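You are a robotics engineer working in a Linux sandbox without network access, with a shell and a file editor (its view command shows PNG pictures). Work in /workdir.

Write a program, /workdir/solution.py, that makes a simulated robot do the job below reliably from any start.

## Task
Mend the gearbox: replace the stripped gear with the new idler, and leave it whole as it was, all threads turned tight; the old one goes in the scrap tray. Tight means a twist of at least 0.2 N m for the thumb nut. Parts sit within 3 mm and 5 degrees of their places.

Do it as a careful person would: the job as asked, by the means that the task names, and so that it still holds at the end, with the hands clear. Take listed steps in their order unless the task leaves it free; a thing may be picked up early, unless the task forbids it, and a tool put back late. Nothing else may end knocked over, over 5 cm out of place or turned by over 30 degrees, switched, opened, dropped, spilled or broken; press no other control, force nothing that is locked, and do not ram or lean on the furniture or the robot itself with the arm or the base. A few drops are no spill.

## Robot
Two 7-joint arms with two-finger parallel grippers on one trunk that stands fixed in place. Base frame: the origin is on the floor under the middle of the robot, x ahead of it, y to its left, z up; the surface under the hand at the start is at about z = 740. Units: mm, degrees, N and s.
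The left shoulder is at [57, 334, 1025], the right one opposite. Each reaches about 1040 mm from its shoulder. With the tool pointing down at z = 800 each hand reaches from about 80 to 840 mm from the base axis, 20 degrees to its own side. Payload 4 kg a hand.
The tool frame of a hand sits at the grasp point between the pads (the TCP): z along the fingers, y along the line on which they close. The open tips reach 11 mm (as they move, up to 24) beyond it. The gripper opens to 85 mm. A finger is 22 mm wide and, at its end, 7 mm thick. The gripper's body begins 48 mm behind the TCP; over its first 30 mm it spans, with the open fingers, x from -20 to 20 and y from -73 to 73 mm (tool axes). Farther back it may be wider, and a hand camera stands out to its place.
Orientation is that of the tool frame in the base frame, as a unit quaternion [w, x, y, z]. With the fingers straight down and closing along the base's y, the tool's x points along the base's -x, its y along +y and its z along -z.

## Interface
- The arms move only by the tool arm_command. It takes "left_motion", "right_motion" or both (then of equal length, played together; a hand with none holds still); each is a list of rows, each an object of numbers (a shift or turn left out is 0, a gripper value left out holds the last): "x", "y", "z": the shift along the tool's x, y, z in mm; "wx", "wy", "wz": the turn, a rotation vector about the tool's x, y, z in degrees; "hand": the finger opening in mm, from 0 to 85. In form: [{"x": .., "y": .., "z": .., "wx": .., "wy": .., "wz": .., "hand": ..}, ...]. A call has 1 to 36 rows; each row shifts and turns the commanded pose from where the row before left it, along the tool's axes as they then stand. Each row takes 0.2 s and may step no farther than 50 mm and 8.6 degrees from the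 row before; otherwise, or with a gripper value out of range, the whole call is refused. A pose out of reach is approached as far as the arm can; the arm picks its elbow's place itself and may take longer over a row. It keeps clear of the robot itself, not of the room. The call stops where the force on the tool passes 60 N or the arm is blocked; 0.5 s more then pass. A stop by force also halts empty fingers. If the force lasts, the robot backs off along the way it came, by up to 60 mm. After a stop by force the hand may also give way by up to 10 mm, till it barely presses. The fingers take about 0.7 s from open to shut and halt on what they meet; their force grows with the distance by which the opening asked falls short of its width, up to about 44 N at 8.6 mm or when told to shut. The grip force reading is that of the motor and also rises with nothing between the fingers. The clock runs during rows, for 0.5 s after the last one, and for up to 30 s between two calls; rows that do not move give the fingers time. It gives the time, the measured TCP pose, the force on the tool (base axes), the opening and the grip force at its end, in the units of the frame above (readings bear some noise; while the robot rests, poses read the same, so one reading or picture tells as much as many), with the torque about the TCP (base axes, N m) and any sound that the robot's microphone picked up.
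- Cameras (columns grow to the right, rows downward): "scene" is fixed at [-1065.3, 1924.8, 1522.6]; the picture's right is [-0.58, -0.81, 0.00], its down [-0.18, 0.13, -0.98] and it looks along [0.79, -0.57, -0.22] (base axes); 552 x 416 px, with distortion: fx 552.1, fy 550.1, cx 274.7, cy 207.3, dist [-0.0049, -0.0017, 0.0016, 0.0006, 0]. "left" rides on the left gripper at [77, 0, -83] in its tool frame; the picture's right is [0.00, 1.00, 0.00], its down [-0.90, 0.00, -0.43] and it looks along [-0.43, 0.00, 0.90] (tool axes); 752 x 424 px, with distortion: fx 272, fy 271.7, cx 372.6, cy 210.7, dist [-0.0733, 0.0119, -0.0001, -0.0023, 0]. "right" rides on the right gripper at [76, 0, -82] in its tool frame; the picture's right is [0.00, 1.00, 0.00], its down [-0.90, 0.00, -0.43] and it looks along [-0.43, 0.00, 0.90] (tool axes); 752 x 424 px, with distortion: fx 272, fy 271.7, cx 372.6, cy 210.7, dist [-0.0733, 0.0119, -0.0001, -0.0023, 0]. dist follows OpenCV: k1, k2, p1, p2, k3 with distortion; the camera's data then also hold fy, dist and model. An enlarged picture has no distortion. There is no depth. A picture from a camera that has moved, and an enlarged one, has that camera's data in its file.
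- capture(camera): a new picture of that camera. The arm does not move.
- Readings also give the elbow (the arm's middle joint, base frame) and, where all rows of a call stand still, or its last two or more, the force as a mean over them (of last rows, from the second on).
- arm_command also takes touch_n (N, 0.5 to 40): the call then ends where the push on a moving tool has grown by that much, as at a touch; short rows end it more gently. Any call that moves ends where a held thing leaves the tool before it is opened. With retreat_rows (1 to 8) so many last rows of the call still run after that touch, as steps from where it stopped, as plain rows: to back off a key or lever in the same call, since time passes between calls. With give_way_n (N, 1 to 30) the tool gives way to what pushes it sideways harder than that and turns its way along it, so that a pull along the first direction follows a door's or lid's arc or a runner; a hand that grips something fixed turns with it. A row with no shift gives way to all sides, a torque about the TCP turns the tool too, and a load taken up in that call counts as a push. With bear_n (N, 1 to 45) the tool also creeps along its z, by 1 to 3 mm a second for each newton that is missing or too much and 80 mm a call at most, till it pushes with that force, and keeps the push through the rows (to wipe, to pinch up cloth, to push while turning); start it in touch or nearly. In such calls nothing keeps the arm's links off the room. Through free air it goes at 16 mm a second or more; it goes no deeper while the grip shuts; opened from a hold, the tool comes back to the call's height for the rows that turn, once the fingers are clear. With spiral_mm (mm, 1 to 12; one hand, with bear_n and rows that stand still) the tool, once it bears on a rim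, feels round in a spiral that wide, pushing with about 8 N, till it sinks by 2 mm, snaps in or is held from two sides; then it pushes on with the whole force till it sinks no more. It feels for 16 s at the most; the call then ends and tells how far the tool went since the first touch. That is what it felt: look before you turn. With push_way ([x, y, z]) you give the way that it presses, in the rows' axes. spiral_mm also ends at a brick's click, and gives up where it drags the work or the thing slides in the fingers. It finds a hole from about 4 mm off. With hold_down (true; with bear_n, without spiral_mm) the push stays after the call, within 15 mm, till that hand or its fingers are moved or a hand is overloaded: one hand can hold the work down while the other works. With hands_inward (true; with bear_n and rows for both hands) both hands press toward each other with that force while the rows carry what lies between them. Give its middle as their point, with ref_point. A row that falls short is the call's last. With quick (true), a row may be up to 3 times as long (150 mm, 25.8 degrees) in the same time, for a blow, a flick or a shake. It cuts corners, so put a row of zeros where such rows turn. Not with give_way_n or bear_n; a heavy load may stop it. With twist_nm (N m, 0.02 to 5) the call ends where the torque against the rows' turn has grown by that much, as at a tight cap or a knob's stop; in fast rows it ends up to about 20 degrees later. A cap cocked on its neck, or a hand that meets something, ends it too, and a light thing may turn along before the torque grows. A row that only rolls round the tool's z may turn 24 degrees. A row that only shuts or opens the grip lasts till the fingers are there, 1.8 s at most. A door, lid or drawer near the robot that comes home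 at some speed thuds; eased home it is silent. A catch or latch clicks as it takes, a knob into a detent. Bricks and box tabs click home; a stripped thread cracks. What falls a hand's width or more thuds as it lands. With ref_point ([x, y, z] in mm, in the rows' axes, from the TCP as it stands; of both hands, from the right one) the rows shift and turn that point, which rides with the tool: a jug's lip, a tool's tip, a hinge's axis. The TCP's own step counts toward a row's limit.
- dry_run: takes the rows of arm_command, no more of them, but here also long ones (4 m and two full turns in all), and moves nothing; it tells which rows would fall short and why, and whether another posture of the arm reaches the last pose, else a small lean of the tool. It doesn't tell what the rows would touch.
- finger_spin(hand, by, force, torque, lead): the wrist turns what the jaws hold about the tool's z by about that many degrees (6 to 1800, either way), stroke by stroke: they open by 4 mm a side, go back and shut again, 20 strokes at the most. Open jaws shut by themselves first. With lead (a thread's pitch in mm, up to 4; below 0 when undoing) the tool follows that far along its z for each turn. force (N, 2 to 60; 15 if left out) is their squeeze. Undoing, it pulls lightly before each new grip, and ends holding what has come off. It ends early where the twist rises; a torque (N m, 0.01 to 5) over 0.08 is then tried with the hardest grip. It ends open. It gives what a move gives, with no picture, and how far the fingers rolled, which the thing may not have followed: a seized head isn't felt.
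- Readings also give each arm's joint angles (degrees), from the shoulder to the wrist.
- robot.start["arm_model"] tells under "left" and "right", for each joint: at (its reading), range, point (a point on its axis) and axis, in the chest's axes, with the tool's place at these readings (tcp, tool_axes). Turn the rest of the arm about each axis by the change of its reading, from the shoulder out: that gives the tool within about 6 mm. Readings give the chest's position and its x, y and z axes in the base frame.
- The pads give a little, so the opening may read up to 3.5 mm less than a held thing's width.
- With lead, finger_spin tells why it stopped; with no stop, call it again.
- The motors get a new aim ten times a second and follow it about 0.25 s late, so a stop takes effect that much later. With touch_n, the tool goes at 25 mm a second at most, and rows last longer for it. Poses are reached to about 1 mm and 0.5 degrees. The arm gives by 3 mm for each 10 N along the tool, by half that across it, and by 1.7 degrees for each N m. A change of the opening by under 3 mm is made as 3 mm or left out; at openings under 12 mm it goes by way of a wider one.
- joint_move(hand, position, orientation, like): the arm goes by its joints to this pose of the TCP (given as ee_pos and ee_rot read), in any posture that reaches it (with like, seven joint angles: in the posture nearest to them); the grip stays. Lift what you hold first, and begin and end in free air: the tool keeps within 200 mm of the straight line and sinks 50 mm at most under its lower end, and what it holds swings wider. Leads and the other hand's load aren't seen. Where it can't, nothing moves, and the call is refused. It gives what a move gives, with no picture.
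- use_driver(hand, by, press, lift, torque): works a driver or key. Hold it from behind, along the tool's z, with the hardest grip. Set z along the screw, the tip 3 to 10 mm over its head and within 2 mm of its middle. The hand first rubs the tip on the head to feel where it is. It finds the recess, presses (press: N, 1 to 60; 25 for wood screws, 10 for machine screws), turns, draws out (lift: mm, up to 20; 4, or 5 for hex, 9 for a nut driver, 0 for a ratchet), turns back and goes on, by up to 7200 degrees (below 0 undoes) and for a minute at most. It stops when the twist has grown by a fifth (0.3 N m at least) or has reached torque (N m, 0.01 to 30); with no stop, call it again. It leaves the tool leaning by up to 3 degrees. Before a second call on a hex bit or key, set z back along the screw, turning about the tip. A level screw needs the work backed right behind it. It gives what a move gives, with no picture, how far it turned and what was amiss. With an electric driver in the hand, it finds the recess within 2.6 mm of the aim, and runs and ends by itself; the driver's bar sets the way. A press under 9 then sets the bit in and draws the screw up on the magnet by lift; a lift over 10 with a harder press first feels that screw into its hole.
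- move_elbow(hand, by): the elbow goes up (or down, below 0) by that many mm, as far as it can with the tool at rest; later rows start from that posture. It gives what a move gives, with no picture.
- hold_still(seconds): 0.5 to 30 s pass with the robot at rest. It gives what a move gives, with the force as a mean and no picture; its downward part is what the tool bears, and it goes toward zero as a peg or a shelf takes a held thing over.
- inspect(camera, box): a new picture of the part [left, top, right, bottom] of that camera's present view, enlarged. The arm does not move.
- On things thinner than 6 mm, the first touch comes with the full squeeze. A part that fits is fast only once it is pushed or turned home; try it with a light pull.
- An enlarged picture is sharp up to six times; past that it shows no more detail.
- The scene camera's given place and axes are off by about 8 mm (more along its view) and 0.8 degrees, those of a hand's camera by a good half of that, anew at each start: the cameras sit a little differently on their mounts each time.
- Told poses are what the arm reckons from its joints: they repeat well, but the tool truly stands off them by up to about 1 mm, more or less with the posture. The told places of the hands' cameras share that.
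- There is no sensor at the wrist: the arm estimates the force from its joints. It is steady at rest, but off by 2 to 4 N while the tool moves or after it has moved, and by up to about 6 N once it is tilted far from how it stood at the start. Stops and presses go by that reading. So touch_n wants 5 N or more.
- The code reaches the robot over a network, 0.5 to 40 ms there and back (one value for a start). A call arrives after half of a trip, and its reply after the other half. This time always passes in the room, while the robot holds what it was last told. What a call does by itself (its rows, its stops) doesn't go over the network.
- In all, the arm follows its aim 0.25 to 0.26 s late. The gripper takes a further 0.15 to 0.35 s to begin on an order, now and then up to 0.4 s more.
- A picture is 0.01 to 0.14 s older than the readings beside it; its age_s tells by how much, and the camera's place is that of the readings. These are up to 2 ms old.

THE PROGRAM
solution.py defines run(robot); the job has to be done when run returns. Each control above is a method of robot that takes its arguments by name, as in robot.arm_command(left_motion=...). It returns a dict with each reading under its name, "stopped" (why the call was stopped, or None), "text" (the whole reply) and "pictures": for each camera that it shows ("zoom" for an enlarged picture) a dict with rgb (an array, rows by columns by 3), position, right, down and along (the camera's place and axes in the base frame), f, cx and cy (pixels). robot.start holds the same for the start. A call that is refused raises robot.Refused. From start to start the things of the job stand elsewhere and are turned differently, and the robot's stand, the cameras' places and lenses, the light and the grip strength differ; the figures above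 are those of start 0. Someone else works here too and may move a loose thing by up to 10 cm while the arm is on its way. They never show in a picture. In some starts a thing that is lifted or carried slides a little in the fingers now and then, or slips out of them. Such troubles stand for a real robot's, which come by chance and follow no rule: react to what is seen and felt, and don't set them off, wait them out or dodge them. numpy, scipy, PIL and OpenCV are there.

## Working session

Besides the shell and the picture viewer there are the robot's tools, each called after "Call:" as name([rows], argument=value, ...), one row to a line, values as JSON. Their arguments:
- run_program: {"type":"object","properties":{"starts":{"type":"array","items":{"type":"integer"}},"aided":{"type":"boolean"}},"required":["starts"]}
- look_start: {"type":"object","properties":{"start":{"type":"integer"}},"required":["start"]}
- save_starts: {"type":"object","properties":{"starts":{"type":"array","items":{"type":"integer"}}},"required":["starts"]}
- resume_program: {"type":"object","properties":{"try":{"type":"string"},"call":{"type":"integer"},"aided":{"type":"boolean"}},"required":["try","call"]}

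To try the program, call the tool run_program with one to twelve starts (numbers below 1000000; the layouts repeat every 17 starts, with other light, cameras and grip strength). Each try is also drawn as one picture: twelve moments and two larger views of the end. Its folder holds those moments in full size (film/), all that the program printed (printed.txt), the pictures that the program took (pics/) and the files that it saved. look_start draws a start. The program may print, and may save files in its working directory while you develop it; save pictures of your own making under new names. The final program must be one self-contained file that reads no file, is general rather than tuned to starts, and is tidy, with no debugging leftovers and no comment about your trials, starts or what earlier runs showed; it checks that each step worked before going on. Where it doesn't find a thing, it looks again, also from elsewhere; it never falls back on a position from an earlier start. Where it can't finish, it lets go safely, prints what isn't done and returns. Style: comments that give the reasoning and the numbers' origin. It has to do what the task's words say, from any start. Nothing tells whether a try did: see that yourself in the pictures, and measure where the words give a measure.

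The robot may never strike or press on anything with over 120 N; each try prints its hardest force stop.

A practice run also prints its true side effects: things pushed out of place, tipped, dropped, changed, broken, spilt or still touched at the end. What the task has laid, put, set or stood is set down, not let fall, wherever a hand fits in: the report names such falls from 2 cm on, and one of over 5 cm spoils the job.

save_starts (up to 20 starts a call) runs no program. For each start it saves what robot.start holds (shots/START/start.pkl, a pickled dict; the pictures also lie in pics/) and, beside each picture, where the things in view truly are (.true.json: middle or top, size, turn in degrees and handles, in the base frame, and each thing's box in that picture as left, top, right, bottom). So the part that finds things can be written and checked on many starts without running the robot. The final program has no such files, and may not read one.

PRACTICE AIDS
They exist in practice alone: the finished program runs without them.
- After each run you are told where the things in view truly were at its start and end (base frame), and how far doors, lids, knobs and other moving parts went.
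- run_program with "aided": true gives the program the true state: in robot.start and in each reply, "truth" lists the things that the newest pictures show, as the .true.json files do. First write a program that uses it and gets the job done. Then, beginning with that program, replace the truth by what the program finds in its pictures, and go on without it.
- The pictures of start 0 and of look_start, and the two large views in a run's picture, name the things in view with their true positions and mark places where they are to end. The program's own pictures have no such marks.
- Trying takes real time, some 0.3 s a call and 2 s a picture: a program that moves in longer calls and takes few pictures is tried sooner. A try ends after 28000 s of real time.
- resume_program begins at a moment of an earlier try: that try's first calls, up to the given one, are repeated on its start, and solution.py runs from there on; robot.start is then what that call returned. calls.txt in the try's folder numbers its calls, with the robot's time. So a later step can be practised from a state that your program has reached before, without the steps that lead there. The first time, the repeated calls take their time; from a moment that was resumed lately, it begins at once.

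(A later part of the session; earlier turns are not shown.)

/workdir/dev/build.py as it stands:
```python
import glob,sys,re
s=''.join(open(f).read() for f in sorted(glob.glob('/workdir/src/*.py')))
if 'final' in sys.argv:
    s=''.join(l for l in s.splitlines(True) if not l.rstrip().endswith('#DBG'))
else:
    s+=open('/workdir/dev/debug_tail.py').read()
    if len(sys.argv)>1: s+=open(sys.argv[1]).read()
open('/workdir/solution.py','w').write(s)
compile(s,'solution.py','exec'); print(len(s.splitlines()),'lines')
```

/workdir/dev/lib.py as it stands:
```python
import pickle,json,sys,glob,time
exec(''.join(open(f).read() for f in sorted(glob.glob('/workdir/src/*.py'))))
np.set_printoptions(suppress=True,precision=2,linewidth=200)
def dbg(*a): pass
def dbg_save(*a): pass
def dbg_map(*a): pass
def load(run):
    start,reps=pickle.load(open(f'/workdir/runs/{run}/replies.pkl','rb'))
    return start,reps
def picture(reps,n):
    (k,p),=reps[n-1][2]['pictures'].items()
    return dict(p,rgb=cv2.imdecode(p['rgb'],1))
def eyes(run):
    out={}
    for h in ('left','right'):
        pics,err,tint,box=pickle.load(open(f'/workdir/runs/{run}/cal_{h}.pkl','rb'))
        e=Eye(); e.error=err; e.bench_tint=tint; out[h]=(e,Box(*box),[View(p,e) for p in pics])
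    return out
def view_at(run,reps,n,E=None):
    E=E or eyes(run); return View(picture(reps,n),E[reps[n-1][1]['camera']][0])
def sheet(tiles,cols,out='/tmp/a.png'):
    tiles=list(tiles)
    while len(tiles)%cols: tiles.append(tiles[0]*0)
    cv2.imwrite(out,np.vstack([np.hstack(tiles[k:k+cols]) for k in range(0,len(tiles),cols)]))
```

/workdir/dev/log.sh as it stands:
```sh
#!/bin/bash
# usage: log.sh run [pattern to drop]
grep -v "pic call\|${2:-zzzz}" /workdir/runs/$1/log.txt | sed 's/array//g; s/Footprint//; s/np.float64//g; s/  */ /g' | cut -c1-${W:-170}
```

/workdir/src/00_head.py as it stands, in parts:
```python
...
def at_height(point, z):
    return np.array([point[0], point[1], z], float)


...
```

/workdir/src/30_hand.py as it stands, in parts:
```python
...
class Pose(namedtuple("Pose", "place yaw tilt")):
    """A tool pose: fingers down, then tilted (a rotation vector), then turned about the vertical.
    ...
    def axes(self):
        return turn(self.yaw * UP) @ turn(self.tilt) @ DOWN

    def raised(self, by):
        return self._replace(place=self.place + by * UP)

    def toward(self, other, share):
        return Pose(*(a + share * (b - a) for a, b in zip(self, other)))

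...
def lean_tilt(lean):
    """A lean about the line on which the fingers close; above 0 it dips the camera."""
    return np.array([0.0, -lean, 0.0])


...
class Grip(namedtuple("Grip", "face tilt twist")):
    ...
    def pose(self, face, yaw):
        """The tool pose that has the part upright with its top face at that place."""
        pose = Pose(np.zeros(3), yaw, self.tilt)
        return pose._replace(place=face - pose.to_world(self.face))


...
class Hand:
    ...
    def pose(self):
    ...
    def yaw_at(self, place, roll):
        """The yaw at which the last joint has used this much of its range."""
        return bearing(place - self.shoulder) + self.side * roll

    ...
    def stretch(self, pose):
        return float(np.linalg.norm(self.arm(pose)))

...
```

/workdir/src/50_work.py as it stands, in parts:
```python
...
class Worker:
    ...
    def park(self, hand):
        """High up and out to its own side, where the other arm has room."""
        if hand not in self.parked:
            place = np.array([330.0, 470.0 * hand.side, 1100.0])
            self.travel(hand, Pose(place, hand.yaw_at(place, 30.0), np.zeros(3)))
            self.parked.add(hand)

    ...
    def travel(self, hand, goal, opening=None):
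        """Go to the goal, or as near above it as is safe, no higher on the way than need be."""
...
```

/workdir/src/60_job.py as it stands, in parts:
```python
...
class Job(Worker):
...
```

Call:
run_program(starts=[4,6,11,12,13,14,17,18,19,20,21,22])

```text
start 4: the program ran to its end; ended at 694 s after 257 calls; force stops 0; side effects: none; picture: runs/014_start4/film.png
truly, at the start (base frame, mm): output gear middle [680.0, 28.0, 778.0], turned -90.0 degrees; idler middle [598.0, 110.0, 751.0], turned 61.0 degrees; gearbox cover middle [680.0, 65.0, 799.0], turned -90.0 degrees; thumb nut middle [680.0, 149.0, 805.0], turned -90.0 degrees; thumb nut middle [680.0, -19.0, 805.0], turned -90.0 degrees; stripped gear middle [680.0, 78.0, 778.0], turned -83.0 degrees; steer scrap top [690.0, -155.0, 744.0], turned -90.0 degrees; drive shoe middle [620.0, 435.0, 759.0], turned -90.0 degrees; sampler barrel middle [705.0, 405.0, 780.0], turned -90.0 degrees; scrap tray middle [690.0, -155.0, 752.0], turned -90.0 degrees
truly, at the end (base frame, mm): output gear middle [680.0, 28.0, 778.0], turned -90.0 degrees; idler middle [680.0, 78.0, 778.0], turned 53.0 degrees; gearbox cover middle [680.0, 65.0, 799.0], turned -90.0 degrees; thumb nut middle [680.0, 149.0, 805.0], turned 107.0 degrees; thumb nut middle [680.0, -19.0, 805.0], turned -83.0 degrees; stripped gear middle [688.0, -153.0, 755.0], turned -112.0 degrees; steer scrap top [690.0, -155.0, 744.0], turned -90.0 degrees; drive shoe middle [620.0, 435.0, 759.0], turned -90.0 degrees
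Done: the new idler is in, the gearbox is closed and tight, the stripped gear is in the tray.
time 694.2 calls 257 cpu 12

start 6: the program ran to its end; ended at 678 s after 260 calls; force stops 0; side effects: none; picture: runs/014_start6/film.png
truly, at the start (base frame, mm): output gear middle [630.0, 28.0, 778.0], turned -90.0 degrees; idler middle [537.0, 92.0, 751.0], turned -56.0 degrees; gearbox cover middle [630.0, 65.0, 799.0], turned -90.0 degrees; thumb nut middle [630.0, 149.0, 805.0], turned -90.0 degrees; thumb nut middle [630.0, -19.0, 805.0], turned -90.0 degrees; stripped gear middle [630.0, 78.0, 778.0], turned -83.0 degrees; steer scrap top [640.0, -155.0, 744.0], turned -90.0 degrees; drive shoe middle [570.0, 435.0, 759.0], turned -90.0 degrees; sampler barrel middle [655.0, 405.0, 780.0], turned -90.0 degrees; scrap tray middle [640.0, -155.0, 752.0], turned -90.0 degrees
truly, at the end (base frame, mm): output gear middle [630.0, 28.0, 778.0], turned -90.0 degrees; idler middle [630.0, 78.0, 778.0], turned -52.0 degrees; gearbox cover middle [630.0, 65.0, 799.0], turned -90.0 degrees; thumb nut middle [630.0, 149.0, 805.0], turned 121.0 degrees; thumb nut middle [630.0, -19.0, 805.0], turned 110.0 degrees; stripped gear middle [639.0, -156.0, 755.0], turned -98.0 degrees; steer scrap top [640.0, -155.0, 744.0], turned -90.0 degrees; drive shoe middle [570.0, 435.0, 759.0], turned -90.0 degrees
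Done: the new idler is in, the gearbox is closed and tight, the stripped gear is in the tray.
time 678.1 calls 260 cpu 12

start 11: the program ran to its end; ended at 680 s after 262 calls; force stops 0; side effects: none; picture: runs/014_start11/film.png
truly, at the start (base frame, mm): output gear middle [630.0, -72.0, 778.0], turned -90.0 degrees; idler middle [659.0, 144.0, 751.0], turned -45.0 degrees; gearbox cover middle [630.0, -35.0, 799.0], turned -90.0 degrees; thumb nut middle [630.0, 49.0, 805.0], turned -90.0 degrees; thumb nut middle [630.0, -119.0, 805.0], turned -90.0 degrees; stripped gear middle [630.0, -22.0, 778.0], turned -83.0 degrees; steer scrap top [640.0, -255.0, 744.0], turned -90.0 degrees; scrap tray middle [640.0, -255.0, 752.0], turned -90.0 degrees; drive shoe middle [570.0, 335.0, 759.0], turned -90.0 degrees; sampler barrel middle [655.0, 305.0, 780.0], turned -90.0 degrees
truly, at the end (base frame, mm): output gear middle [630.0, -72.0, 778.0], turned -90.0 degrees; idler middle [630.0, -22.0, 778.0], turned -157.0 degrees; gearbox cover middle [630.0, -36.0, 799.0], turned -90.0 degrees; thumb nut middle [630.0, 49.0, 805.0], turned 102.0 degrees; thumb nut middle [630.0, -119.0, 805.0], turned 109.0 degrees; stripped gear middle [640.0, -252.0, 755.0], turned -113.0 degrees; steer scrap top [640.0, -255.0, 744.0], turned -90.0 degrees; drive shoe middle [570.0, 335.0, 759.0], turned -90.0 degrees
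Done: the new idler is in, the gearbox is closed and tight, the stripped gear is in the tray.
time 680.0 calls 262 cpu 14

start 12: the program ran to its end; ended at 710 s after 275 calls; force stops 0; side effects: none; picture: runs/014_start12/film.png
truly, at the start (base frame, mm): output gear middle [630.0, 28.0, 778.0], turned -90.0 degrees; idler middle [539.0, 32.0, 751.0], turned 149.0 degrees; gearbox cover middle [630.0, 65.0, 799.0], turned -90.0 degrees; thumb nut middle [630.0, 149.0, 805.0], turned -90.0 degrees; thumb nut middle [630.0, -19.0, 805.0], turned -90.0 degrees; stripped gear middle [630.0, 78.0, 778.0], turned -83.0 degrees; steer scrap top [640.0, -155.0, 744.0], turned -90.0 degrees; sampler barrel middle [655.0, 405.0, 780.0], turned -90.0 degrees; drive shoe middle [570.0, 435.0, 759.0], turned -90.0 degrees; scrap tray middle [640.0, -155.0, 752.0], turned -90.0 degrees; leaflet middle [888.0, 111.0, 873.0], turned -74.0 degrees
truly, at the end (base frame, mm): output gear middle [630.0, 28.0, 778.0], turned -90.0 degrees; idler middle [630.0, 78.0, 778.0], turned 82.0 degrees; gearbox cover middle [630.0, 64.0, 799.0], turned -90.0 degrees; thumb nut middle [630.0, 149.0, 805.0], turned 124.0 degrees; thumb nut middle [630.0, -19.0, 805.0], turned 111.0 degrees; stripped gear middle [641.0, -159.0, 755.0], turned -102.0 degrees; steer scrap top [640.0, -155.0, 744.0], turned -90.0 degrees; drive shoe middle [570.0, 435.0, 759.0], turned -90.0 degrees
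Done: the new idler is in, the gearbox is closed and tight, the stripped gear is in the tray.
time 709.5 calls 275 cpu 13

start 13: the program ran to its end; ended at 677 s after 286 calls; force stops 0; side effects: none; picture: runs/014_start13/film.png
truly, at the start (base frame, mm): output gear middle [630.0, -22.0, 778.0], turned -90.0 degrees; idler middle [542.0, 124.0, 751.0], turned -163.0 degrees; gearbox cover middle [630.0, 15.0, 799.0], turned -90.0 degrees; thumb nut middle [630.0, 99.0, 805.0], turned -90.0 degrees; thumb nut middle [630.0, -69.0, 805.0], turned -90.0 degrees; stripped gear middle [630.0, 28.0, 778.0], turned -83.0 degrees; steer scrap top [640.0, -205.0, 744.0], turned -90.0 degrees; sampler barrel middle [655.0, 355.0, 780.0], turned -90.0 degrees; drive shoe middle [570.0, 385.0, 759.0], turned -90.0 degrees; scrap tray middle [640.0, -205.0, 752.0], turned -90.0 degrees; leaflet middle [852.0, 97.0, 873.0], turned -99.0 degrees
truly, at the end (base frame, mm): output gear middle [630.0, -22.0, 778.0], turned -90.0 degrees; idler middle [630.0, 28.0, 778.0], turned -97.0 degrees; gearbox cover middle [630.0, 15.0, 799.0], turned -90.0 degrees; thumb nut middle [630.0, 99.0, 805.0], turned 112.0 degrees; thumb nut middle [630.0, -69.0, 805.0], turned -12.0 degrees; stripped gear middle [635.0, -207.0, 755.0], turned -113.0 degrees; steer scrap top [640.0, -205.0, 744.0], turned -90.0 degrees; drive shoe middle [570.0, 385.0, 759.0], turned -90.0 degrees
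Done: the new idler is in, the gearbox is closed and tight, the stripped gear is in the tray.
time 677.5 calls 286 cpu 13

start 14: the program ran to its end; ended at 680 s after 261 calls; force stops 0; side effects: none; picture: runs/014_start14/film.png
truly, at the start (base frame, mm): output gear middle [630.0, -22.0, 778.0], turned -90.0 degrees; idler middle [631.0, 196.0, 751.0], turned 119.0 degrees; gearbox cover middle [630.0, 15.0, 799.0], turned -90.0 degrees; thumb nut middle [630.0, 99.0, 805.0], turned -90.0 degrees; thumb nut middle [630.0, -69.0, 805.0], turned -90.0 degrees; stripped gear middle [630.0, 28.0, 778.0], turned -83.0 degrees; steer scrap top [640.0, -205.0, 744.0], turned -90.0 degrees; scrap tray middle [640.0, -205.0, 752.0], turned -90.0 degrees; drive shoe middle [570.0, 385.0, 759.0], turned -90.0 degrees; sampler barrel middle [655.0, 355.0, 780.0], turned -90.0 degrees
truly, at the end (base frame, mm): output gear middle [630.0, -22.0, 778.0], turned -90.0 degrees; idler middle [630.0, 28.0, 778.0], turned 37.0 degrees; gearbox cover middle [630.0, 14.0, 799.0], turned -90.0 degrees; thumb nut middle [630.0, 99.0, 805.0], turned -148.0 degrees; thumb nut middle [630.0, -69.0, 805.0], turned 6.0 degrees; stripped gear middle [642.0, -209.0, 755.0], turned -113.0 degrees; steer scrap top [640.0, -205.0, 744.0], turned -90.0 degrees; drive shoe middle [570.0, 385.0, 759.0], turned -90.0 degrees
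Done: the new idler is in, the gearbox is closed and tight, the stripped gear is in the tray.
time 679.6 calls 261 cpu 13

start 17: the program ran to its end; ended at 680 s after 257 calls; force stops 0; side effects: none; picture: runs/014_start17/film.png
truly, at the start (base frame, mm): output gear middle [630.0, 28.0, 778.0], turned -90.0 degrees; idler middle [675.0, 267.0, 751.0], turned 72.0 degrees; gearbox cover middle [630.0, 65.0, 799.0], turned -90.0 degrees; thumb nut middle [630.0, 149.0, 805.0], turned -90.0 degrees; thumb nut middle [630.0, -19.0, 805.0], turned -90.0 degrees; stripped gear middle [630.0, 78.0, 778.0], turned -83.0 degrees; steer scrap top [640.0, -155.0, 744.0], turned -90.0 degrees; drive shoe middle [570.0, 435.0, 759.0], turned -90.0 degrees; sampler barrel middle [655.0, 405.0, 780.0], turned -90.0 degrees; scrap tray middle [640.0, -155.0, 752.0], turned -90.0 degrees
truly, at the end (base frame, mm): output gear middle [630.0, 28.0, 778.0], turned -90.0 degrees; idler middle [630.0, 78.0, 778.0], turned 52.0 degrees; gearbox cover middle [630.0, 64.0, 799.0], turned -90.0 degrees; thumb nut middle [630.0, 149.0, 805.0], turned 106.0 degrees; thumb nut middle [630.0, -19.0, 805.0], turned -8.0 degrees; stripped gear middle [635.0, -155.0, 755.0], turned -98.0 degrees; steer scrap top [640.0, -155.0, 744.0], turned -90.0 degrees; drive shoe middle [570.0, 435.0, 759.0], turned -90.0 degrees
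Done: the new idler is in, the gearbox is closed and tight, the stripped gear is in the tray.
time 679.6 calls 257 cpu 12

start 18: the program ran to its end; ended at 19 s after 7 calls; force stops 0; side effects: none; picture: runs/014_start18/film.png
truly, at the start (base frame, mm): output gear middle [630.0, -72.0, 778.0], turned -90.0 degrees; idler middle [724.0, 111.0, 751.0], turned -145.0 degrees; gearbox cover middle [630.0, -35.0, 799.0], turned -90.0 degrees; thumb nut middle [630.0, 49.0, 805.0], turned -90.0 degrees; thumb nut middle [630.0, -119.0, 805.0], turned -90.0 degrees; stripped gear middle [630.0, -21.0, 778.0], turned -83.0 degrees; steer scrap top [640.0, -255.0, 744.0], turned -90.0 degrees; drive shoe middle [570.0, 335.0, 759.0], turned -90.0 degrees; sampler barrel middle [655.0, 305.0, 780.0], turned -90.0 degrees; scrap tray middle [640.0, -255.0, 752.0], turned -90.0 degrees
truly, at the end (base frame, mm): output gear middle [630.0, -72.0, 778.0], turned -90.0 degrees; idler middle [724.0, 111.0, 751.0], turned -145.0 degrees; gearbox cover middle [630.0, -35.0, 799.0], turned -90.0 degrees; thumb nut middle [630.0, 49.0, 805.0], turned -90.0 degrees; thumb nut middle [630.0, -119.0, 805.0], turned -90.0 degrees; stripped gear middle [630.0, -21.0, 778.0], turned -83.0 degrees; steer scrap top [640.0, -255.0, 744.0], turned -90.0 degrees; drive shoe middle [570.0, 335.0, 759.0], turned -90.0 degrees
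Trying again: the right arm didn't get where it was going (None).
Trying again: the right arm didn't get where it was going (None).
Trying again: the right arm didn't get where it was going (None).
Trying again: the right arm didn't get where it was going (None).
Trying again: the right arm didn't get where it was going (None).
Stopped: it went wrong too often. Not done: find the gearbox and calibrate the cameras; take the first thumb nut off; take the second thumb nut off; take the cover off; put the stripped gear in the scrap tray; fit the new idler; put the cover back; screw the first thumb nut tight; screw the second thumb nut tight; check the result and take the hands away.
time 18.6 calls 7 cpu 9

start 19: the program ran to its end; ended at 741 s after 361 calls; force stops 0; side effects: none; picture: runs/014_start19/film.png
truly, at the start (base frame, mm): output gear middle [630.0, 28.0, 778.0], turned -90.0 degrees; idler middle [545.0, 8.0, 751.0], turned -57.0 degrees; gearbox cover middle [630.0, 65.0, 799.0], turned -90.0 degrees; thumb nut middle [630.0, 149.0, 805.0], turned -90.0 degrees; thumb nut middle [630.0, -19.0, 805.0], turned -90.0 degrees; stripped gear middle [630.0, 78.0, 778.0], turned -83.0 degrees; steer scrap top [640.0, -155.0, 744.0], turned -90.0 degrees; leaflet middle [796.0, 142.0, 873.0], turned -87.0 degrees; sampler barrel middle [655.0, 405.0, 780.0], turned -90.0 degrees; drive shoe middle [570.0, 435.0, 759.0], turned -90.0 degrees; scrap tray middle [640.0, -155.0, 752.0], turned -90.0 degrees
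truly, at the end (base frame, mm): output gear middle [630.0, 28.0, 778.0], turned -90.0 degrees; idler middle [630.0, 78.0, 778.0], turned -52.0 degrees; gearbox cover middle [630.0, 65.0, 799.0], turned -90.0 degrees; thumb nut middle [630.0, 149.0, 805.0], turned -2.0 degrees; thumb nut middle [630.0, -19.0, 805.0], turned -14.0 degrees; stripped gear middle [636.0, -156.0, 755.0], turned -98.0 degrees; steer scrap top [640.0, -155.0, 744.0], turned -90.0 degrees; drive shoe middle [570.0, 435.0, 759.0], turned -90.0 degrees
Trying again: the cover slipped out of the fingers.
Done: the new idler is in, the gearbox is closed and tight, the stripped gear is in the tray.
time 740.9 calls 361 cpu 12

start 20: the program ran to its end; ended at 443 s after 185 calls; force stops 0; side effects: none; picture: runs/014_start20/film.png
truly, at the start (base frame, mm): output gear middle [680.0, 28.0, 778.0], turned -90.0 degrees; idler middle [584.0, 131.0, 751.0], turned -134.0 degrees; gearbox cover middle [680.0, 65.0, 799.0], turned -90.0 degrees; thumb nut middle [680.0, 149.0, 805.0], turned -90.0 degrees; thumb nut middle [680.0, -19.0, 805.0], turned -90.0 degrees; stripped gear middle [680.0, 78.0, 778.0], turned -83.0 degrees; steer scrap top [690.0, -155.0, 744.0], turned -90.0 degrees; scrap tray middle [690.0, -155.0, 752.0], turned -90.0 degrees; drive shoe middle [620.0, 435.0, 759.0], turned -90.0 degrees
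truly, at the end (base frame, mm): output gear middle [680.0, 28.0, 778.0], turned -90.0 degrees; idler middle [680.0, 78.0, 778.0], turned -142.0 degrees; gearbox cover middle [680.0, 65.0, 799.0], turned -90.0 degrees; thumb nut middle [631.0, 151.0, 751.0], turned 73.0 degrees; thumb nut middle [576.0, -163.0, 749.0], turned 27.0 degrees; stripped gear middle [689.0, -156.0, 755.0], turned -113.0 degrees; steer scrap top [690.0, -155.0, 744.0], turned -90.0 degrees; drive shoe middle [620.0, 435.0, 759.0], turned -90.0 degrees
Trying again: the thumb nut slipped out of the fingers.
Stopped: the thumb nut 1 is nowhere to be found within reach. Not done: screw the first thumb nut tight; screw the second thumb nut tight; check the result and take the hands away.
time 442.6 calls 185 cpu 12

start 21: the program ran to its end; ended at 368 s after 150 calls; force stops 0; side effects: none; picture: runs/014_start21/film.png
truly, at the start (base frame, mm): output gear middle [680.0, 28.0, 778.0], turned -90.0 degrees; idler middle [598.0, 110.0, 751.0], turned 61.0 degrees; gearbox cover middle [680.0, 65.0, 799.0], turned -90.0 degrees; thumb nut middle [680.0, 149.0, 805.0], turned -90.0 degrees; thumb nut middle [680.0, -19.0, 805.0], turned -90.0 degrees; stripped gear middle [680.0, 78.0, 778.0], turned -83.0 degrees; steer scrap top [690.0, -155.0, 744.0], turned -90.0 degrees; scrap tray middle [690.0, -155.0, 752.0], turned -90.0 degrees
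truly, at the end (base frame, mm): output gear middle [680.0, 28.0, 778.0], turned -90.0 degrees; idler middle [598.0, 111.0, 751.0], turned 61.0 degrees; gearbox cover middle [609.0, -6.0, 754.0], turned -90.0 degrees; thumb nut middle [576.0, 184.0, 749.0], turned -22.0 degrees; thumb nut middle [602.0, -200.0, 749.0], turned 117.0 degrees; stripped gear middle [680.0, 78.0, 778.0], turned -83.0 degrees; steer scrap top [690.0, -155.0, 744.0], turned -90.0 degrees; drive shoe middle [620.0, 435.0, 759.0], turned -90.0 degrees
Trying again: the cover slipped out of the fingers.
Stopped: the cover is nowhere to be found within reach. Not done: take the cover off; put the stripped gear in the scrap tray; fit the new idler; put the cover back; screw the first thumb nut tight; screw the second thumb nut tight; check the result and take the hands away.
time 367.9 calls 150 cpu 13

start 22: the program ran to its end; ended at 650 s after 255 calls; force stops 0; side effects: none; picture: runs/014_start22/film.png
truly, at the start (base frame, mm): output gear middle [630.0, -72.0, 778.0], turned -90.0 degrees; idler middle [725.0, -50.0, 751.0], turned 11.0 degrees; gearbox cover middle [630.0, -35.0, 799.0], turned -90.0 degrees; thumb nut middle [630.0, 49.0, 805.0], turned -90.0 degrees; thumb nut middle [630.0, -119.0, 805.0], turned -90.0 degrees; stripped gear middle [630.0, -22.0, 778.0], turned -83.0 degrees; steer scrap top [640.0, -255.0, 744.0], turned -90.0 degrees; drive shoe middle [570.0, 335.0, 759.0], turned -90.0 degrees; sampler barrel middle [655.0, 305.0, 780.0], turned -90.0 degrees; scrap tray middle [640.0, -255.0, 752.0], turned -90.0 degrees
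truly, at the end (base frame, mm): output gear middle [630.0, -72.0, 778.0], turned -90.0 degrees; idler middle [630.0, -22.0, 778.0], turned 8.0 degrees; gearbox cover middle [630.0, -35.0, 799.0], turned -90.0 degrees; thumb nut middle [630.0, 49.0, 805.0], turned 127.0 degrees; thumb nut middle [630.0, -119.0, 805.0], turned 3.0 degrees; stripped gear middle [636.0, -256.0, 755.0], turned -114.0 degrees; steer scrap top [640.0, -255.0, 744.0], turned -90.0 degrees; drive shoe middle [570.0, 335.0, 759.0], turned -90.0 degrees
Done: the new idler is in, the gearbox is closed and tight, the stripped gear is in the tray.
time 649.6 calls 255 cpu 12
```

```bash
cd /workdir && W=230 dev/log.sh 014_start18 | head -12; echo; dev/log.sh 014_start19 "stroke\|bush" | grep -B4 -A12 MISHAP; echo;  dev/log.sh 014_start20 "stroke\|bush" | grep -B5 -A14 MISHAP; echo; dev/log.sh 014_start21 "stroke\|bush" | grep -B5 -A8 MISHAP; for r in 19 20 21; do grep -A200 MISHAP runs/014_start$r/log.txt | grep "pic call" | head -8 | tr -s ' ' | tr '\n' ';'; echo; done
```

```text
 0 ===== find the gearbox and calibrate the cameras
 0 gearbox Box(middle=([623., -37., 740.]), yaw=88.0) 5.146663665771484
 0 tray (middle=([ 636., -256., 740.]), yaw=96, half=(55.0, 45.0), height=25.0) 0.9998986721038818
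 0 idler (middle=([720., 112., 750.]), yaw=0.0, half=(26.0, 26.0), height=22.5)
 4 travel left [ 330. 470. 1100.] yaw 56 [0. 0. 0.] top 799 stretch 490 off 1.1 
 7 call 2 ['right hand out of reach, approached as far as the arm can: row 7 (row 7: joint 1 at its end (1 is at the shoulder); short by 31.0 mm and 2.0 degrees)']
 7 travel right [ 610.46 -92.55 1060. ] yaw 14 [ 0. -0. 0.] top 848 stretch 695 off 30.6 
 7 MISHAP the right arm didn't get where it was going (None)
 7 gearbox Box(middle=([623., -37., 740.]), yaw=88.0) 5.146663665771484
 7 tray (middle=([ 636., -256., 740.]), yaw=96, half=(55.0, 45.0), height=25.0) 0.9998986721038818
 7 idler (middle=([720., 112., 750.]), yaw=0.0, half=(26.0, 26.0), height=22.5)
 9 call 3 ['right hand out of reach, approached as far as the arm can: row 1 (row 1: joint 1 at its end (1 is at the shoulder); short by 30.0 mm and 1.0 degrees)']

 391 travel left [540.63 161.3 813.35] yaw 0 [0. 0. 0.] top 848 stretch 523 off 0.9 
 391 examine cover [540.08 161.78 757.71] [-0.55 0.48 -0.14] q 0.99
 396 close cover [ 0.1 -0.18 -0.15] w 22.0 force 49.6 False
 398 call 193 ['stopped in row 4 (left hand): the held thing left the tool; the commanded pose is now the measured one']
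 398 MISHAP the cover slipped out of the fingers
 402 travel left [552.47 150.73 813.35] yaw 0 [0. 0. 0.] top 799 stretch 537 off 0.3 
 402 examine cover [539.51 162.3 758.23] [-12.96 11.57 0.38] q 0.88
 403 travel left [539.69 162.32 813.35] yaw 1 [0. 0. 0.] top 799 stretch 521 off 0.5 
 403 examine cover [539.45 162.38 758.07] [-0.24 0.06 0.23] q 1.00
 408 close cover [ 0.32 -0.27 -0.35] w 22.0 force 49.5 False
 412 travel left [630.07 78.38 855.5 ] yaw 0 [0. 0. 0.] top 856 stretch 643 off 0.8 
 412 grip cover [ 0.79 1. -0.94] tilt 0.4 q 1.00 w 22.0
 417 lowered cover 7.0 above 0.8 off before [-0.06 -0.19] after [0.14 0.61] yaw off 0.2
 419 seated? cover [ 0.57 0.32 -0.04] q 0.67
 419 ===== screw the first thumb nut tight
 423 travel left [539.69 315.98 810.85] yaw 120 [0. 0. 0.] top 848 stretch 492 off 0.8 
 423 examine thumb nut 1 [539.86 315.96 760.01] [ 0.17 -0.02 1.16] q 1.00

 404 ===== screw the first thumb nut tight
 406 travel left [575.8 195.83 811.38] yaw 0 [0. 0. 0.] top 848 stretch 545 off 1.0 
 406 examine thumb nut 1 [575.16 195.99 760.16] [-0.64 0.16 0.78] q 1.00
 411 close thumb nut 1 [-0. -0. 0.22] w 25.7 force 49.9 False
 417 call 174 ['stopped in row 20 (left hand): the held thing left the tool; the commanded pose is now the measured one']
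 417 MISHAP the thumb nut slipped out of the fingers
 418 travel left [635.67 168.29 813.32] yaw 150 [ 0. -14. 0.] top 806 stretch 680 off 0.3 
 418 examine thumb nut 1 [648.92 167.36 760.83] [15.47 -2.21 1.46] q 0.31
 423 travel left [678.34 172.77 930. ] yaw 5 [ 0. -0. 0.] top 850 stretch 677 off 1.1 
 428 travel left [588.56 166.37 930. ] yaw 182 [ 0. -0. 0.] top 848 stretch 597 off 1.1 
 428 candidates thumb nut 1 [(np.float32(0.94), ([628., 150.])), (np.float32(0.48), ([681., 107.])), (np.float32(0.17), ([696., -0.]))]
 433 travel left [ 632.61 101.84 1040. ] yaw -2 [ 0. -0. 0.] top 848 stretch 700 off 0.8 
 438 travel left [ 634.55 67.46 1040. ] yaw 175 [ 0. -0. 0.] top 848 stretch 714 off 1.0 
 438 candidates thumb nut 1 [(np.float32(0.97), ([626., 150.])), (np.float32(0.67), ([1011., 245.])), (np.float32(0.47), ([958., 170.])), (np.float32(0.35), ([871., 5.]))
 443 travel left [ 330. 470. 1100.] yaw 56 [0. 0. 0.] top 848 stretch 490 off 0.8 

 301 travel right [ 330. -470. 1100.] yaw -56 [0. 0. 0.] top 799 stretch 490 off 2.6 
 305 travel left [679.43 78.09 864.38] yaw -0 [0. 0. 0.] top 848 stretch 689 off 0.8 
 305 examine cover [679.32 78.46 810.02] [-0.1 0.37 1.14] q 1.00
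 310 close cover [-0.39 0.04 0.42] w 22.0 force 44.9 False
 314 call 112 ['stopped in row 9 (left hand): the held thing left the tool; the commanded pose is now the measured one']
 314 MISHAP the cover slipped out of the fingers
 318 travel left [596.93 -8.9 814.38] yaw -0 [0. 0. 0.] top 799 stretch 647 off 0.8 
 318 examine cover [608.62 7.39 764.63] [11.7 16.29 5.76] q 0.93
 319 travel left [608.62 7.39 820.13] yaw -2 [0. 0. 0.] top 799 stretch 649 off 0.8 
 319 examine cover [608.65 7.33 764.28] [ 0.03 -0.06 -0.35] q 0.96
 321 travel left [608.46 7.34 820.13] yaw 35 [0. 0. 0.] top 809 stretch 649 off 0.5 
 321 examine cover [607.63 6.98 766.12] [-0.83 -0.37 1.49] q 0.90
 323 travel left [616.46 -13.2 930. ] yaw -12 [ 0. -0. 0.] top 809 stretch 692 off 0.7 
 328 travel left [552.98 0.78 930. ] yaw 166 [ 0. -0. 0.] top 804 stretch 635 off 0.8 
 402 pic call 197 inspect; 403 pic call 199 inspect; 412 pic call 205 inspect; 419 pic call 211 inspect; 423 pic call 213 inspect; 432 pic call 219 inspect; 449 pic call 229 inspect; 536 pic call 266 inspect;
 418 pic call 176 inspect; 423 pic call 178 capture; 428 pic call 180 capture; 433 pic call 182 capture; 438 pic call 184 capture;
 318 pic call 116 inspect; 319 pic call 118 inspect; 321 pic call 120 inspect; 323 pic call 122 capture; 328 pic call 124 capture; 333 pic call 126 inspect; 334 pic call 128 inspect; 336 pic call 130 inspect;
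```

```bash
cd /workdir && cat > /tmp/v.py <<'E'
exec(open('/workdir/dev/lib.py').read())
s,r=load('014_start20'); s5,r5=load('014_start21')
t=[]
for n in (176,178):
    t.append(cv2.resize(picture(r,n)['rgb'][...,::-1],(660,372)))
for n in (118,124):
    t.append(cv2.resize(picture(r5,n)['rgb'][...,::-1],(660,372)))
sheet(t,2)
s,r=load('014_start18')
print(s['right_ee_pos'],s['right_joint angles'],s['right_elbow'])
for k in range(4): print(r[k][2]['right_ee_pos'],r[k][2]['right_joint angles'],r[k][2]['right_elbow'])
print(s['arm_model']['right'])
E
python3 /tmp/v.py
```

```text
[387.4, -248.3, 1107.3] [124.0, -27.0, 78.5, 93.5, 26.5, 92.0, 134.1] [172.2, -478.1, 1403.1]
[387.4, -248.3, 1107.2] [124.0, -27.0, 78.5, 93.5, 26.5, 92.0, 134.1] [173.2, -477.9, 1403.1]
[586.2, -110.7, 1064.0] [175.6, -53.4, 98.3, 51.7, 55.8, 106.1, 142.5] [394.1, -343.0, 1281.1]
[586.7, -110.6, 1064.0] [175.6, -55.4, 93.2, 51.6, 60.1, 108.3, 141.0] [402.9, -343.8, 1268.9]
[588.1, -110.6, 1063.9] [175.3, -56.5, 90.4, 51.9, 62.3, 109.0, 139.7] [407.1, -347.0, 1262.0]
{'at': [124.03, -26.99, 78.54, 93.47, 26.47, 92.0, 134.13], 'range': [[-175.0, 175.0], [-126.0, 126.0], [-175.0, 175.0], [2.0, 145.0], [-175.0, 175.0], [-117.0, 117.0], [-175.0, 175.0]], 'point': [[60.0, -330.0, -128.4], [64.5, -327.0, 0.0], [123.2, -402.6, 187.5], [172.4, -477.8, 377.8], [313.4, -324.5, 388.1], [387.1, -248.4, 392.0], [387.2, -248.3, 224.5]], 'axis': [[0.0, 0.0, 1.0], [-0.8287, -0.5596, 0.0], [-0.254, 0.3761, -0.8911], [-0.6534, 0.6125, 0.4448], [-0.6964, -0.7167, -0.0362], [-0.7172, 0.6969, -0.0008], [-0.0014, -0.0003, 1.0]], 'slides': [False, False, False, False, False, False, False], 'tcp': [387.4, -248.2, 82.5], 'tool_axes': [[-1.0, 0.0009, -0.0014], [0.0009, 1.0, 0.0003], [0.0014, 0.0003, -1.0]]}
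```

View /tmp/a.png

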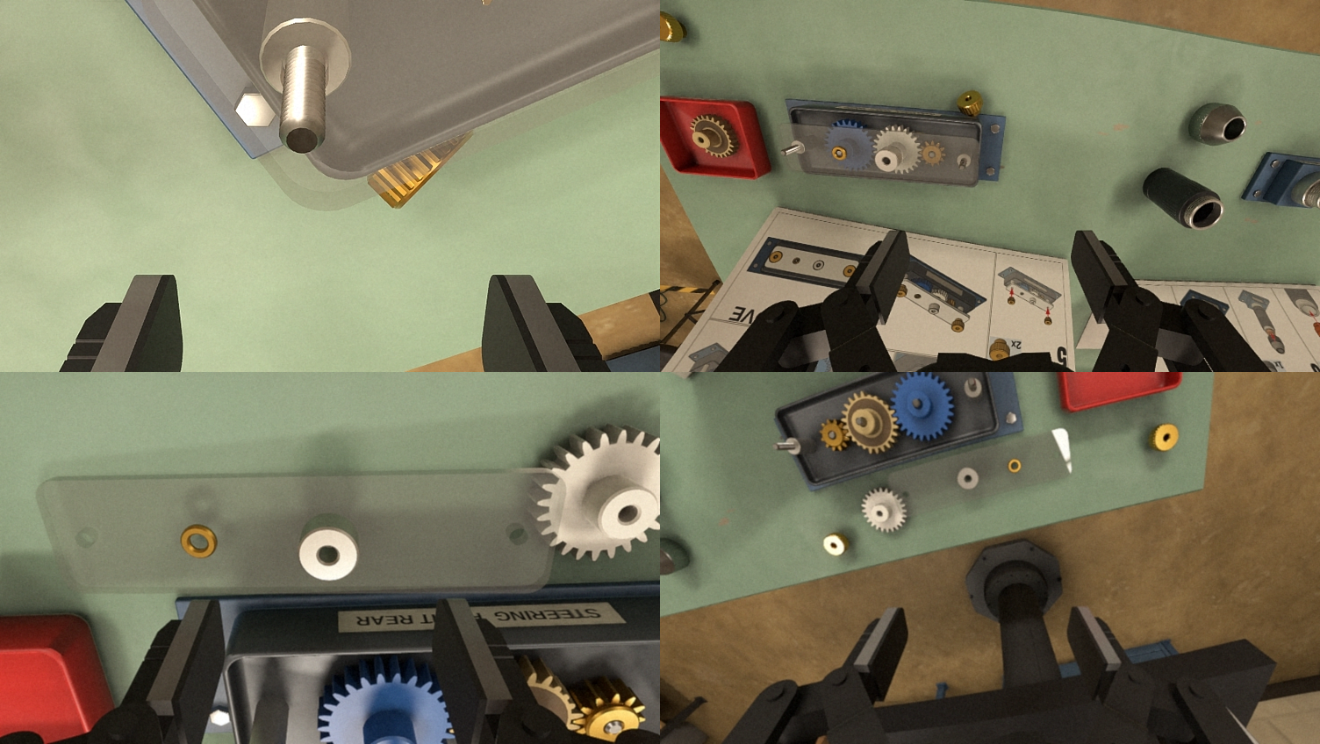

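Call:
save_starts(starts=[18,100,101,102,103,104,105,106,107,108,109,110,111,112,113,114,115,116,117,118])

```text
shots/18: start.pkl, pics/000_scene.true.json, pics/000_right.true.json, pics/000_left.true.json
shots/100: start.pkl, pics/000_scene.true.json, pics/000_right.true.json, pics/000_left.true.json
shots/101: start.pkl, pics/000_scene.true.json, pics/000_right.true.json, pics/000_left.true.json
shots/102: start.pkl, pics/000_scene.true.json, pics/000_right.true.json, pics/000_left.true.json
shots/103: start.pkl, pics/000_scene.true.json, pics/000_right.true.json, pics/000_left.true.json
shots/104: start.pkl, pics/000_scene.true.json, pics/000_right.true.json, pics/000_left.true.json
shots/105: start.pkl, pics/000_scene.true.json, pics/000_right.true.json, pics/000_left.true.json
shots/106: start.pkl, pics/000_scene.true.json, pics/000_right.true.json, pics/000_left.true.json
shots/107: start.pkl, pics/000_scene.true.json, pics/000_right.true.json, pics/000_left.true.json
shots/108: start.pkl, pics/000_scene.true.json, pics/000_right.true.json, pics/000_left.true.json
shots/109: start.pkl, pics/000_scene.true.json, pics/000_right.true.json, pics/000_left.true.json
shots/110: start.pkl, pics/000_scene.true.json, pics/000_right.true.json, pics/000_left.true.json
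shots/111: start.pkl, pics/000_scene.true.json, pics/000_right.true.json, pics/000_left.true.json
shots/112: start.pkl, pics/000_scene.true.json, pics/000_right.true.json, pics/000_left.true.json
shots/113: start.pkl, pics/000_scene.true.json, pics/000_right.true.json, pics/000_left.true.json
shots/114: start.pkl, pics/000_scene.true.json, pics/000_right.true.json, pics/000_left.true.json
shots/115: start.pkl, pics/000_scene.true.json, pics/000_right.true.json, pics/000_left.true.json
shots/116: start.pkl, pics/000_scene.true.json, pics/000_right.true.json, pics/000_left.true.json
shots/117: start.pkl, pics/000_scene.true.json, pics/000_right.true.json, pics/000_left.true.json
shots/118: start.pkl, pics/000_scene.true.json, pics/000_right.true.json, pics/000_left.true.json
```

```bash
cd /workdir && cat > /tmp/v.py <<'E'
import pickle,glob,numpy as np
np.set_printoptions(suppress=True,precision=0,linewidth=200)
for k in sorted(int(p.split('/')[-1]) for p in glob.glob('shots/*')):
    s=pickle.load(open(f'shots/{k}/start.pkl','rb'))
    f=lambda v:' '.join('%4.0f'%x for x in v)
    print('%3d'%k,'L',f(s['left_joint angles']),'|',f(s['left_ee_pos']),' R',f(s['right_joint angles']),'|',f(s['right_ee_pos']))
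E
python3 /tmp/v.py
```

```text
  0 L  -39   26  -68   87   24   84  151 |  460  290 1066  R   -2   33  -41   77   21   78  142 |  522 -149 1008
  1 L   -0   20  -38   83   12   81  142 |  438  140 1065  R  -32   30  -69   82   28   87  144 |  479 -257 1072
  2 L  -10   24  -38   80   15   81  152 |  498  215 1054  R  -23   17  -58   85   14   86  144 |  416 -195 1097
  3 L  -25   34  -68   80   31   87  139 |  495  225 1057  R   -4   18  -42   81   12   85  143 |  434 -152 1091
  4 L  -12   29  -47   78   21   82  146 |  505  199 1046  R    9   20  -29   80   10   83  142 |  444 -119 1072
  5 L   -9   18  -46   82   13   85  144 |  429  164 1092  R  -25   30  -63   79   27   86  143 |  492 -231 1065
  6 L  -21   21  -41   90   14   75  158 |  472  270 1030  R    0   18  -36   79   10   87  144 |  436 -146 1099
  7 L    8   23  -33   82   13   79  139 |  447  106 1045  R  -45   37  -86   91   37   87  137 |  455 -297 1043
  8 L  -20   22  -45   84   16   80  155 |  480  254 1054  R   -1   32  -40   74   20   81  142 |  524 -145 1025
  9 L    2   33  -38   74   20   79  142 |  527  133 1010  R  -48   39  -90   94   39   87  136 |  448 -308 1031
 10 L  -39   23  -67   82   21   88  153 |  458  293 1098  R   -2   20  -39   87   12   78  142 |  436 -146 1047
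 11 L   -1   14  -31   84    7   84  150 |  425  176 1091  R  -37   32  -74   88   31   83  141 |  471 -271 1039
 12 L   -6   24  -31   81   12   78  154 |  500  213 1040  R  -15   15  -48   86   11   84  147 |  420 -188 1089
 13 L   -1   28  -33   76   15   80  149 |  515  175 1040  R  -12   17  -46   88   13   80  144 |  425 -176 1064
 14 L   -2   15  -32   88    8   79  148 |  427  172 1063  R  -25   30  -63   81   27   85  143 |  490 -235 1059
 15 L  -12   26  -43   78   17   82  150 |  501  211 1055  R  -38   33  -74   90   32   81  141 |  468 -276 1027
 16 L   -4   16  -38   83   10   84  146 |  430  163 1089  R  -30   22  -72   88   21   86  138 |  414 -200 1086
 18 L   -3   20  -43   80   14   85  141 |  437  141 1086  R  124  -27   78   94   26   92  134 |  387 -248 1107
100 L   -6   26  -36   78   15   81  150 |  507  197 1047  R  -27   32  -68   79   29   88  141 |  490 -235 1068
101 L    2   15  -27   89    7   78  150 |  426  173 1058  R   -7   18  -44   81   12   86  143 |  432 -158 1095
102 L  -32   42  -76   84   40   85  136 |  511  265 1011  R  -11   20  -49   87   15   81  142 |  429 -164 1064
103 L  -11   32  -50   78   24   81  142 |  513  182 1029  R  -26   31  -66   79   28   88  142 |  491 -234 1070
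104 L   -9   21  -28   88   10   74  159 |  486  244 1022  R  -10   30  -48   76   22   83  144 |  511 -185 1046
105 L   -3   20  -22   84    7   78  161 |  488  238 1045  R  -16   15  -49   85   12   85  147 |  420 -188 1094
106 L  -34   26  -67   80   24   90  150 |  470  273 1098  R    0   33  -40   74   21   80  141 |  526 -137 1015
107 L    5   19  -30   85   10   78  144 |  438  140 1054  R  -47   37  -88   91   37   88  138 |  450 -306 1051
108 L   -8   17  -23   83    7   82  164 |  476  261 1073  R    9   21  -30   77   10   85  142 |  445 -113 1085
109 L   13   19  -22   80    7   82  145 |  444  120 1072  R  -47   38  -88   92   38   87  137 |  450 -304 1040
110 L  -27   19  -45   92   14   75  160 |  460  288 1033  R    1   33  -39   72   20   82  142 |  526 -135 1029
111 L   14   24  -27   81   11   78  139 |  450   90 1040  R  -44   38  -86   91   38   86  136 |  458 -292 1036
112 L   -7   18  -24   84    8   79  162 |  482  250 1058  R   -1   20  -40   83   13   82  141 |  439 -138 1067
113 L  -25   20  -65   86   18   85  140 |  419  190 1088  R  -31   34  -70   87   32   82  139 |  485 -247 1026
114 L  -42   26  -90   87   26   93  134 |  399  228 1114  R  -16   29  -51   80   23   81  145 |  503 -207 1039
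115 L  -29   38  -74   88   37   82  133 |  491  234 1006  R   -4   18  -42   82   12   84  143 |  433 -154 1086
116 L  -10   20  -49   84   15   83  141 |  432  159 1076  R   -6   19  -42   87   13   79  142 |  433 -156 1056
117 L  -15   31  -51   84   24   76  143 |  505  202 1007  R    0   16  -34   79    9   88  146 |  433 -156 1108
118 L  -10   21  -31   84   11   78  158 |  488  239 1048  R  -36   33  -72   90   32   80  140 |  473 -267 1022
```

```bash
cd /workdir && cat > /tmp/o.py <<'E'

def run(robot):
    job = Job(robot)
    hand = job.hands[1]
    short = lambda r: [x for x in r['text'].split('\n') if not x.startswith(('left_', 'chest', 'left joints','right_wrist','right_gr'))]
    place = at_height(hand.pose.place, 1130.0)
    try:
        r = robot.joint_move(hand='right', position=list(place), orientation=[0,0,1,0], like=[-20,25,-50,85,18,82,145])
        hand.readings.update(r); print(short(r))
    except robot.Refused as e:
        print('refused', e)
    job.park(job.hands[0])
    place = np.array([540., -100., 900.])
    job.travel(hand, Pose(place, hand.yaw_at(place, 60), np.zeros(3)))
    first = True
    for lean in (35, -55):
        out = []
        for roll in range(0, 301, 30):
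            goal = Pose(at_height(place, 770.), hand.yaw_at(place, roll), lean_tilt(lean))
            stops = [hand.pose.toward(goal.raised(130), k / 30) for k in range(31)] + [goal]
            rows = []
            for a, b in zip(stops, stops[1:]):
                spin = Rotation.from_matrix(a.axes.T @ b.axes).as_rotvec(degrees=True)
                rows.append(dict(zip(("x", "y", "z", "wx", "wy", "wz"), map(float, np.r_[a.axes.T @ (b.place - a.place), spin]))))
            r = robot.dry_run(right_motion=rows)
            if first: print({k: v for k, v in r.items() if k != 'text'}); first = False
            print(lean, roll, 'stretch %.0f' % hand.stretch(goal), r['text'][:170].replace('\n', '|'))
E
python3 dev/build.py /tmp/o.py
```

```text
1665 lines
```

Call:
run_program(starts=[18], aided=true)

```text
start 18: the program ran to its end; ended at 13 s after 25 calls; force stops 0; side effects: none; picture: runs/016_start18/film.png
truly, at the start (base frame, mm): output gear middle [630.0, -72.0, 778.0], turned -90.0 degrees; idler middle [724.0, 111.0, 751.0], turned -145.0 degrees; gearbox cover middle [630.0, -35.0, 799.0], turned -90.0 degrees; thumb nut middle [630.0, 49.0, 805.0], turned -90.0 degrees; thumb nut middle [630.0, -119.0, 805.0], turned -90.0 degrees; stripped gear middle [630.0, -21.0, 778.0], turned -83.0 degrees; steer scrap top [640.0, -255.0, 744.0], turned -90.0 degrees; drive shoe middle [570.0, 335.0, 759.0], turned -90.0 degrees; sampler barrel middle [655.0, 305.0, 780.0], turned -90.0 degrees; scrap tray middle [640.0, -255.0, 752.0], turned -90.0 degrees
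truly, at the end (base frame, mm): output gear middle [630.0, -72.0, 778.0], turned -90.0 degrees; idler middle [724.0, 111.0, 751.0], turned -145.0 degrees; gearbox cover middle [630.0, -35.0, 799.0], turned -90.0 degrees; thumb nut middle [630.0, 49.0, 805.0], turned -90.0 degrees; thumb nut middle [630.0, -119.0, 805.0], turned -90.0 degrees; stripped gear middle [630.0, -21.0, 778.0], turned -83.0 degrees; steer scrap top [640.0, -255.0, 744.0], turned -90.0 degrees; scrap tray middle [640.0, -255.0, 752.0], turned -90.0 degrees; leaflet middle [921.0, -68.0, 873.0], turned -85.0 degrees; sampler barrel middle [655.0, 305.0, 780.0], turned -90.0 degrees; drive shoe middle [570.0, 335.0, 759.0], turned -90.0 degrees
': -90.0, 'tilt': 0, 'foot_top_z': [790.0, 808.0]}, {'name': 'thumb nut', 'centre': [630.0, 49.0, 805.0], 'size': [26.0, 26.0, 19.0], 'yaw': -90.0, 'tilt': 0, 'foot_top_z': [795.0, 814.0]}, {'name': 'thumb nut', 'centre': [630.0, -119.0, 805.0], 'size': [26.0, 26.0, 19.0], 'yaw': -90.0, 'tilt': 0, 'foot_top_z': [795.0, 814.0]}, {'name': 'stripped gear', 'centre': [630.0, -21.0, 778.0], 'size': [52.0, 52.0, 23.0], 'yaw': -83.0, 'tilt': 0, 'foot_top_z': [767.0, 790.0]}, {'name': 'steer scrap', 'top': [640.0, -255.0, 744.0], 'size': [104.0, 84.0], 'yaw': -90.0}, {'name': 'scrap tray', 'centre': [640.0, -255.0, 752.0], 'size': [110.0, 90.0, 25.0], 'yaw': -90.0, 'tilt': 0, 'foot_top_z': [740.0, 765.0]}, {'name': 'leaflet', 'centre': [921.0, -68.0, 873.0], 'size': [420.0, 193.0, 265.0], 'yaw': -85.0, 'tilt': 0, 'foot_top_z': [740.0, 1005.0]}, {'name': 'sampler barrel', 'centre': [655.0, 305.0, 780.0], 'size': [47.0, 47.0, 80.0], 'yaw': -90.0, 'tilt': 0, 'foot_top_z': [740.0, 820.0]}, {'name': 'drive shoe', 'centre': [570.0, 335.0, 759.0], 'size': [47.0, 47.0, 38.0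], 'yaw': -90.0, 'tilt': 0, 'foot_top_z': [740.0, 778.0]}], 'pictures': {}}
35 0 stretch 359 every row is in reach
35 30 stretch 393 every row is in reach
35 60 stretch 474 every row is in reach
35 90 stretch 565 every row is in reach
35 120 stretch 644 every row is in reach
35 150 stretch 696 every row is in reach
35 180 stretch 714 right hand would fall short: row 30 (row 30: joint 6 at its end (1 is at the shoulder); short by 1.0 mm and 4.0 degrees; another posture of the arm reaches the last pose)
35 210 stretch 696 every row is in reach
35 240 stretch 644 every row is in reach
35 270 stretch 565 every row is in reach
35 300 stretch 474 every row is in reach
-55 0 stretch 794 right hand would fall short: row 21, 22, 23, 24, 25, 26, 27, 28, 29, 30, 31 (row 21: joint 6 at its end (1 is at the shoulder); short by 2.0 mm and 4.0 degrees; no clear 
-55 30 stretch 770 right hand would fall short: row 24, 25, 26, 27, 28, 29, 30, 31 (row 24: joint 6 at its end (1 is at the shoulder); short by 1.0 mm and 3.0 degrees; no clear posture reac
-55 60 stretch 703 every row is in reach
-55 90 stretch 598 every row is in reach
-55 120 stretch 472 every row is in reach
-55 150 stretch 351 every row is in reach
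-55 180 stretch 294 every row is in reach
-55 210 stretch 351 every row is in reach
-55 240 stretch 472 every row is in reach
-55 270 stretch 598 every row is in reach
-55 300 stretch 703 every row is in reach
```

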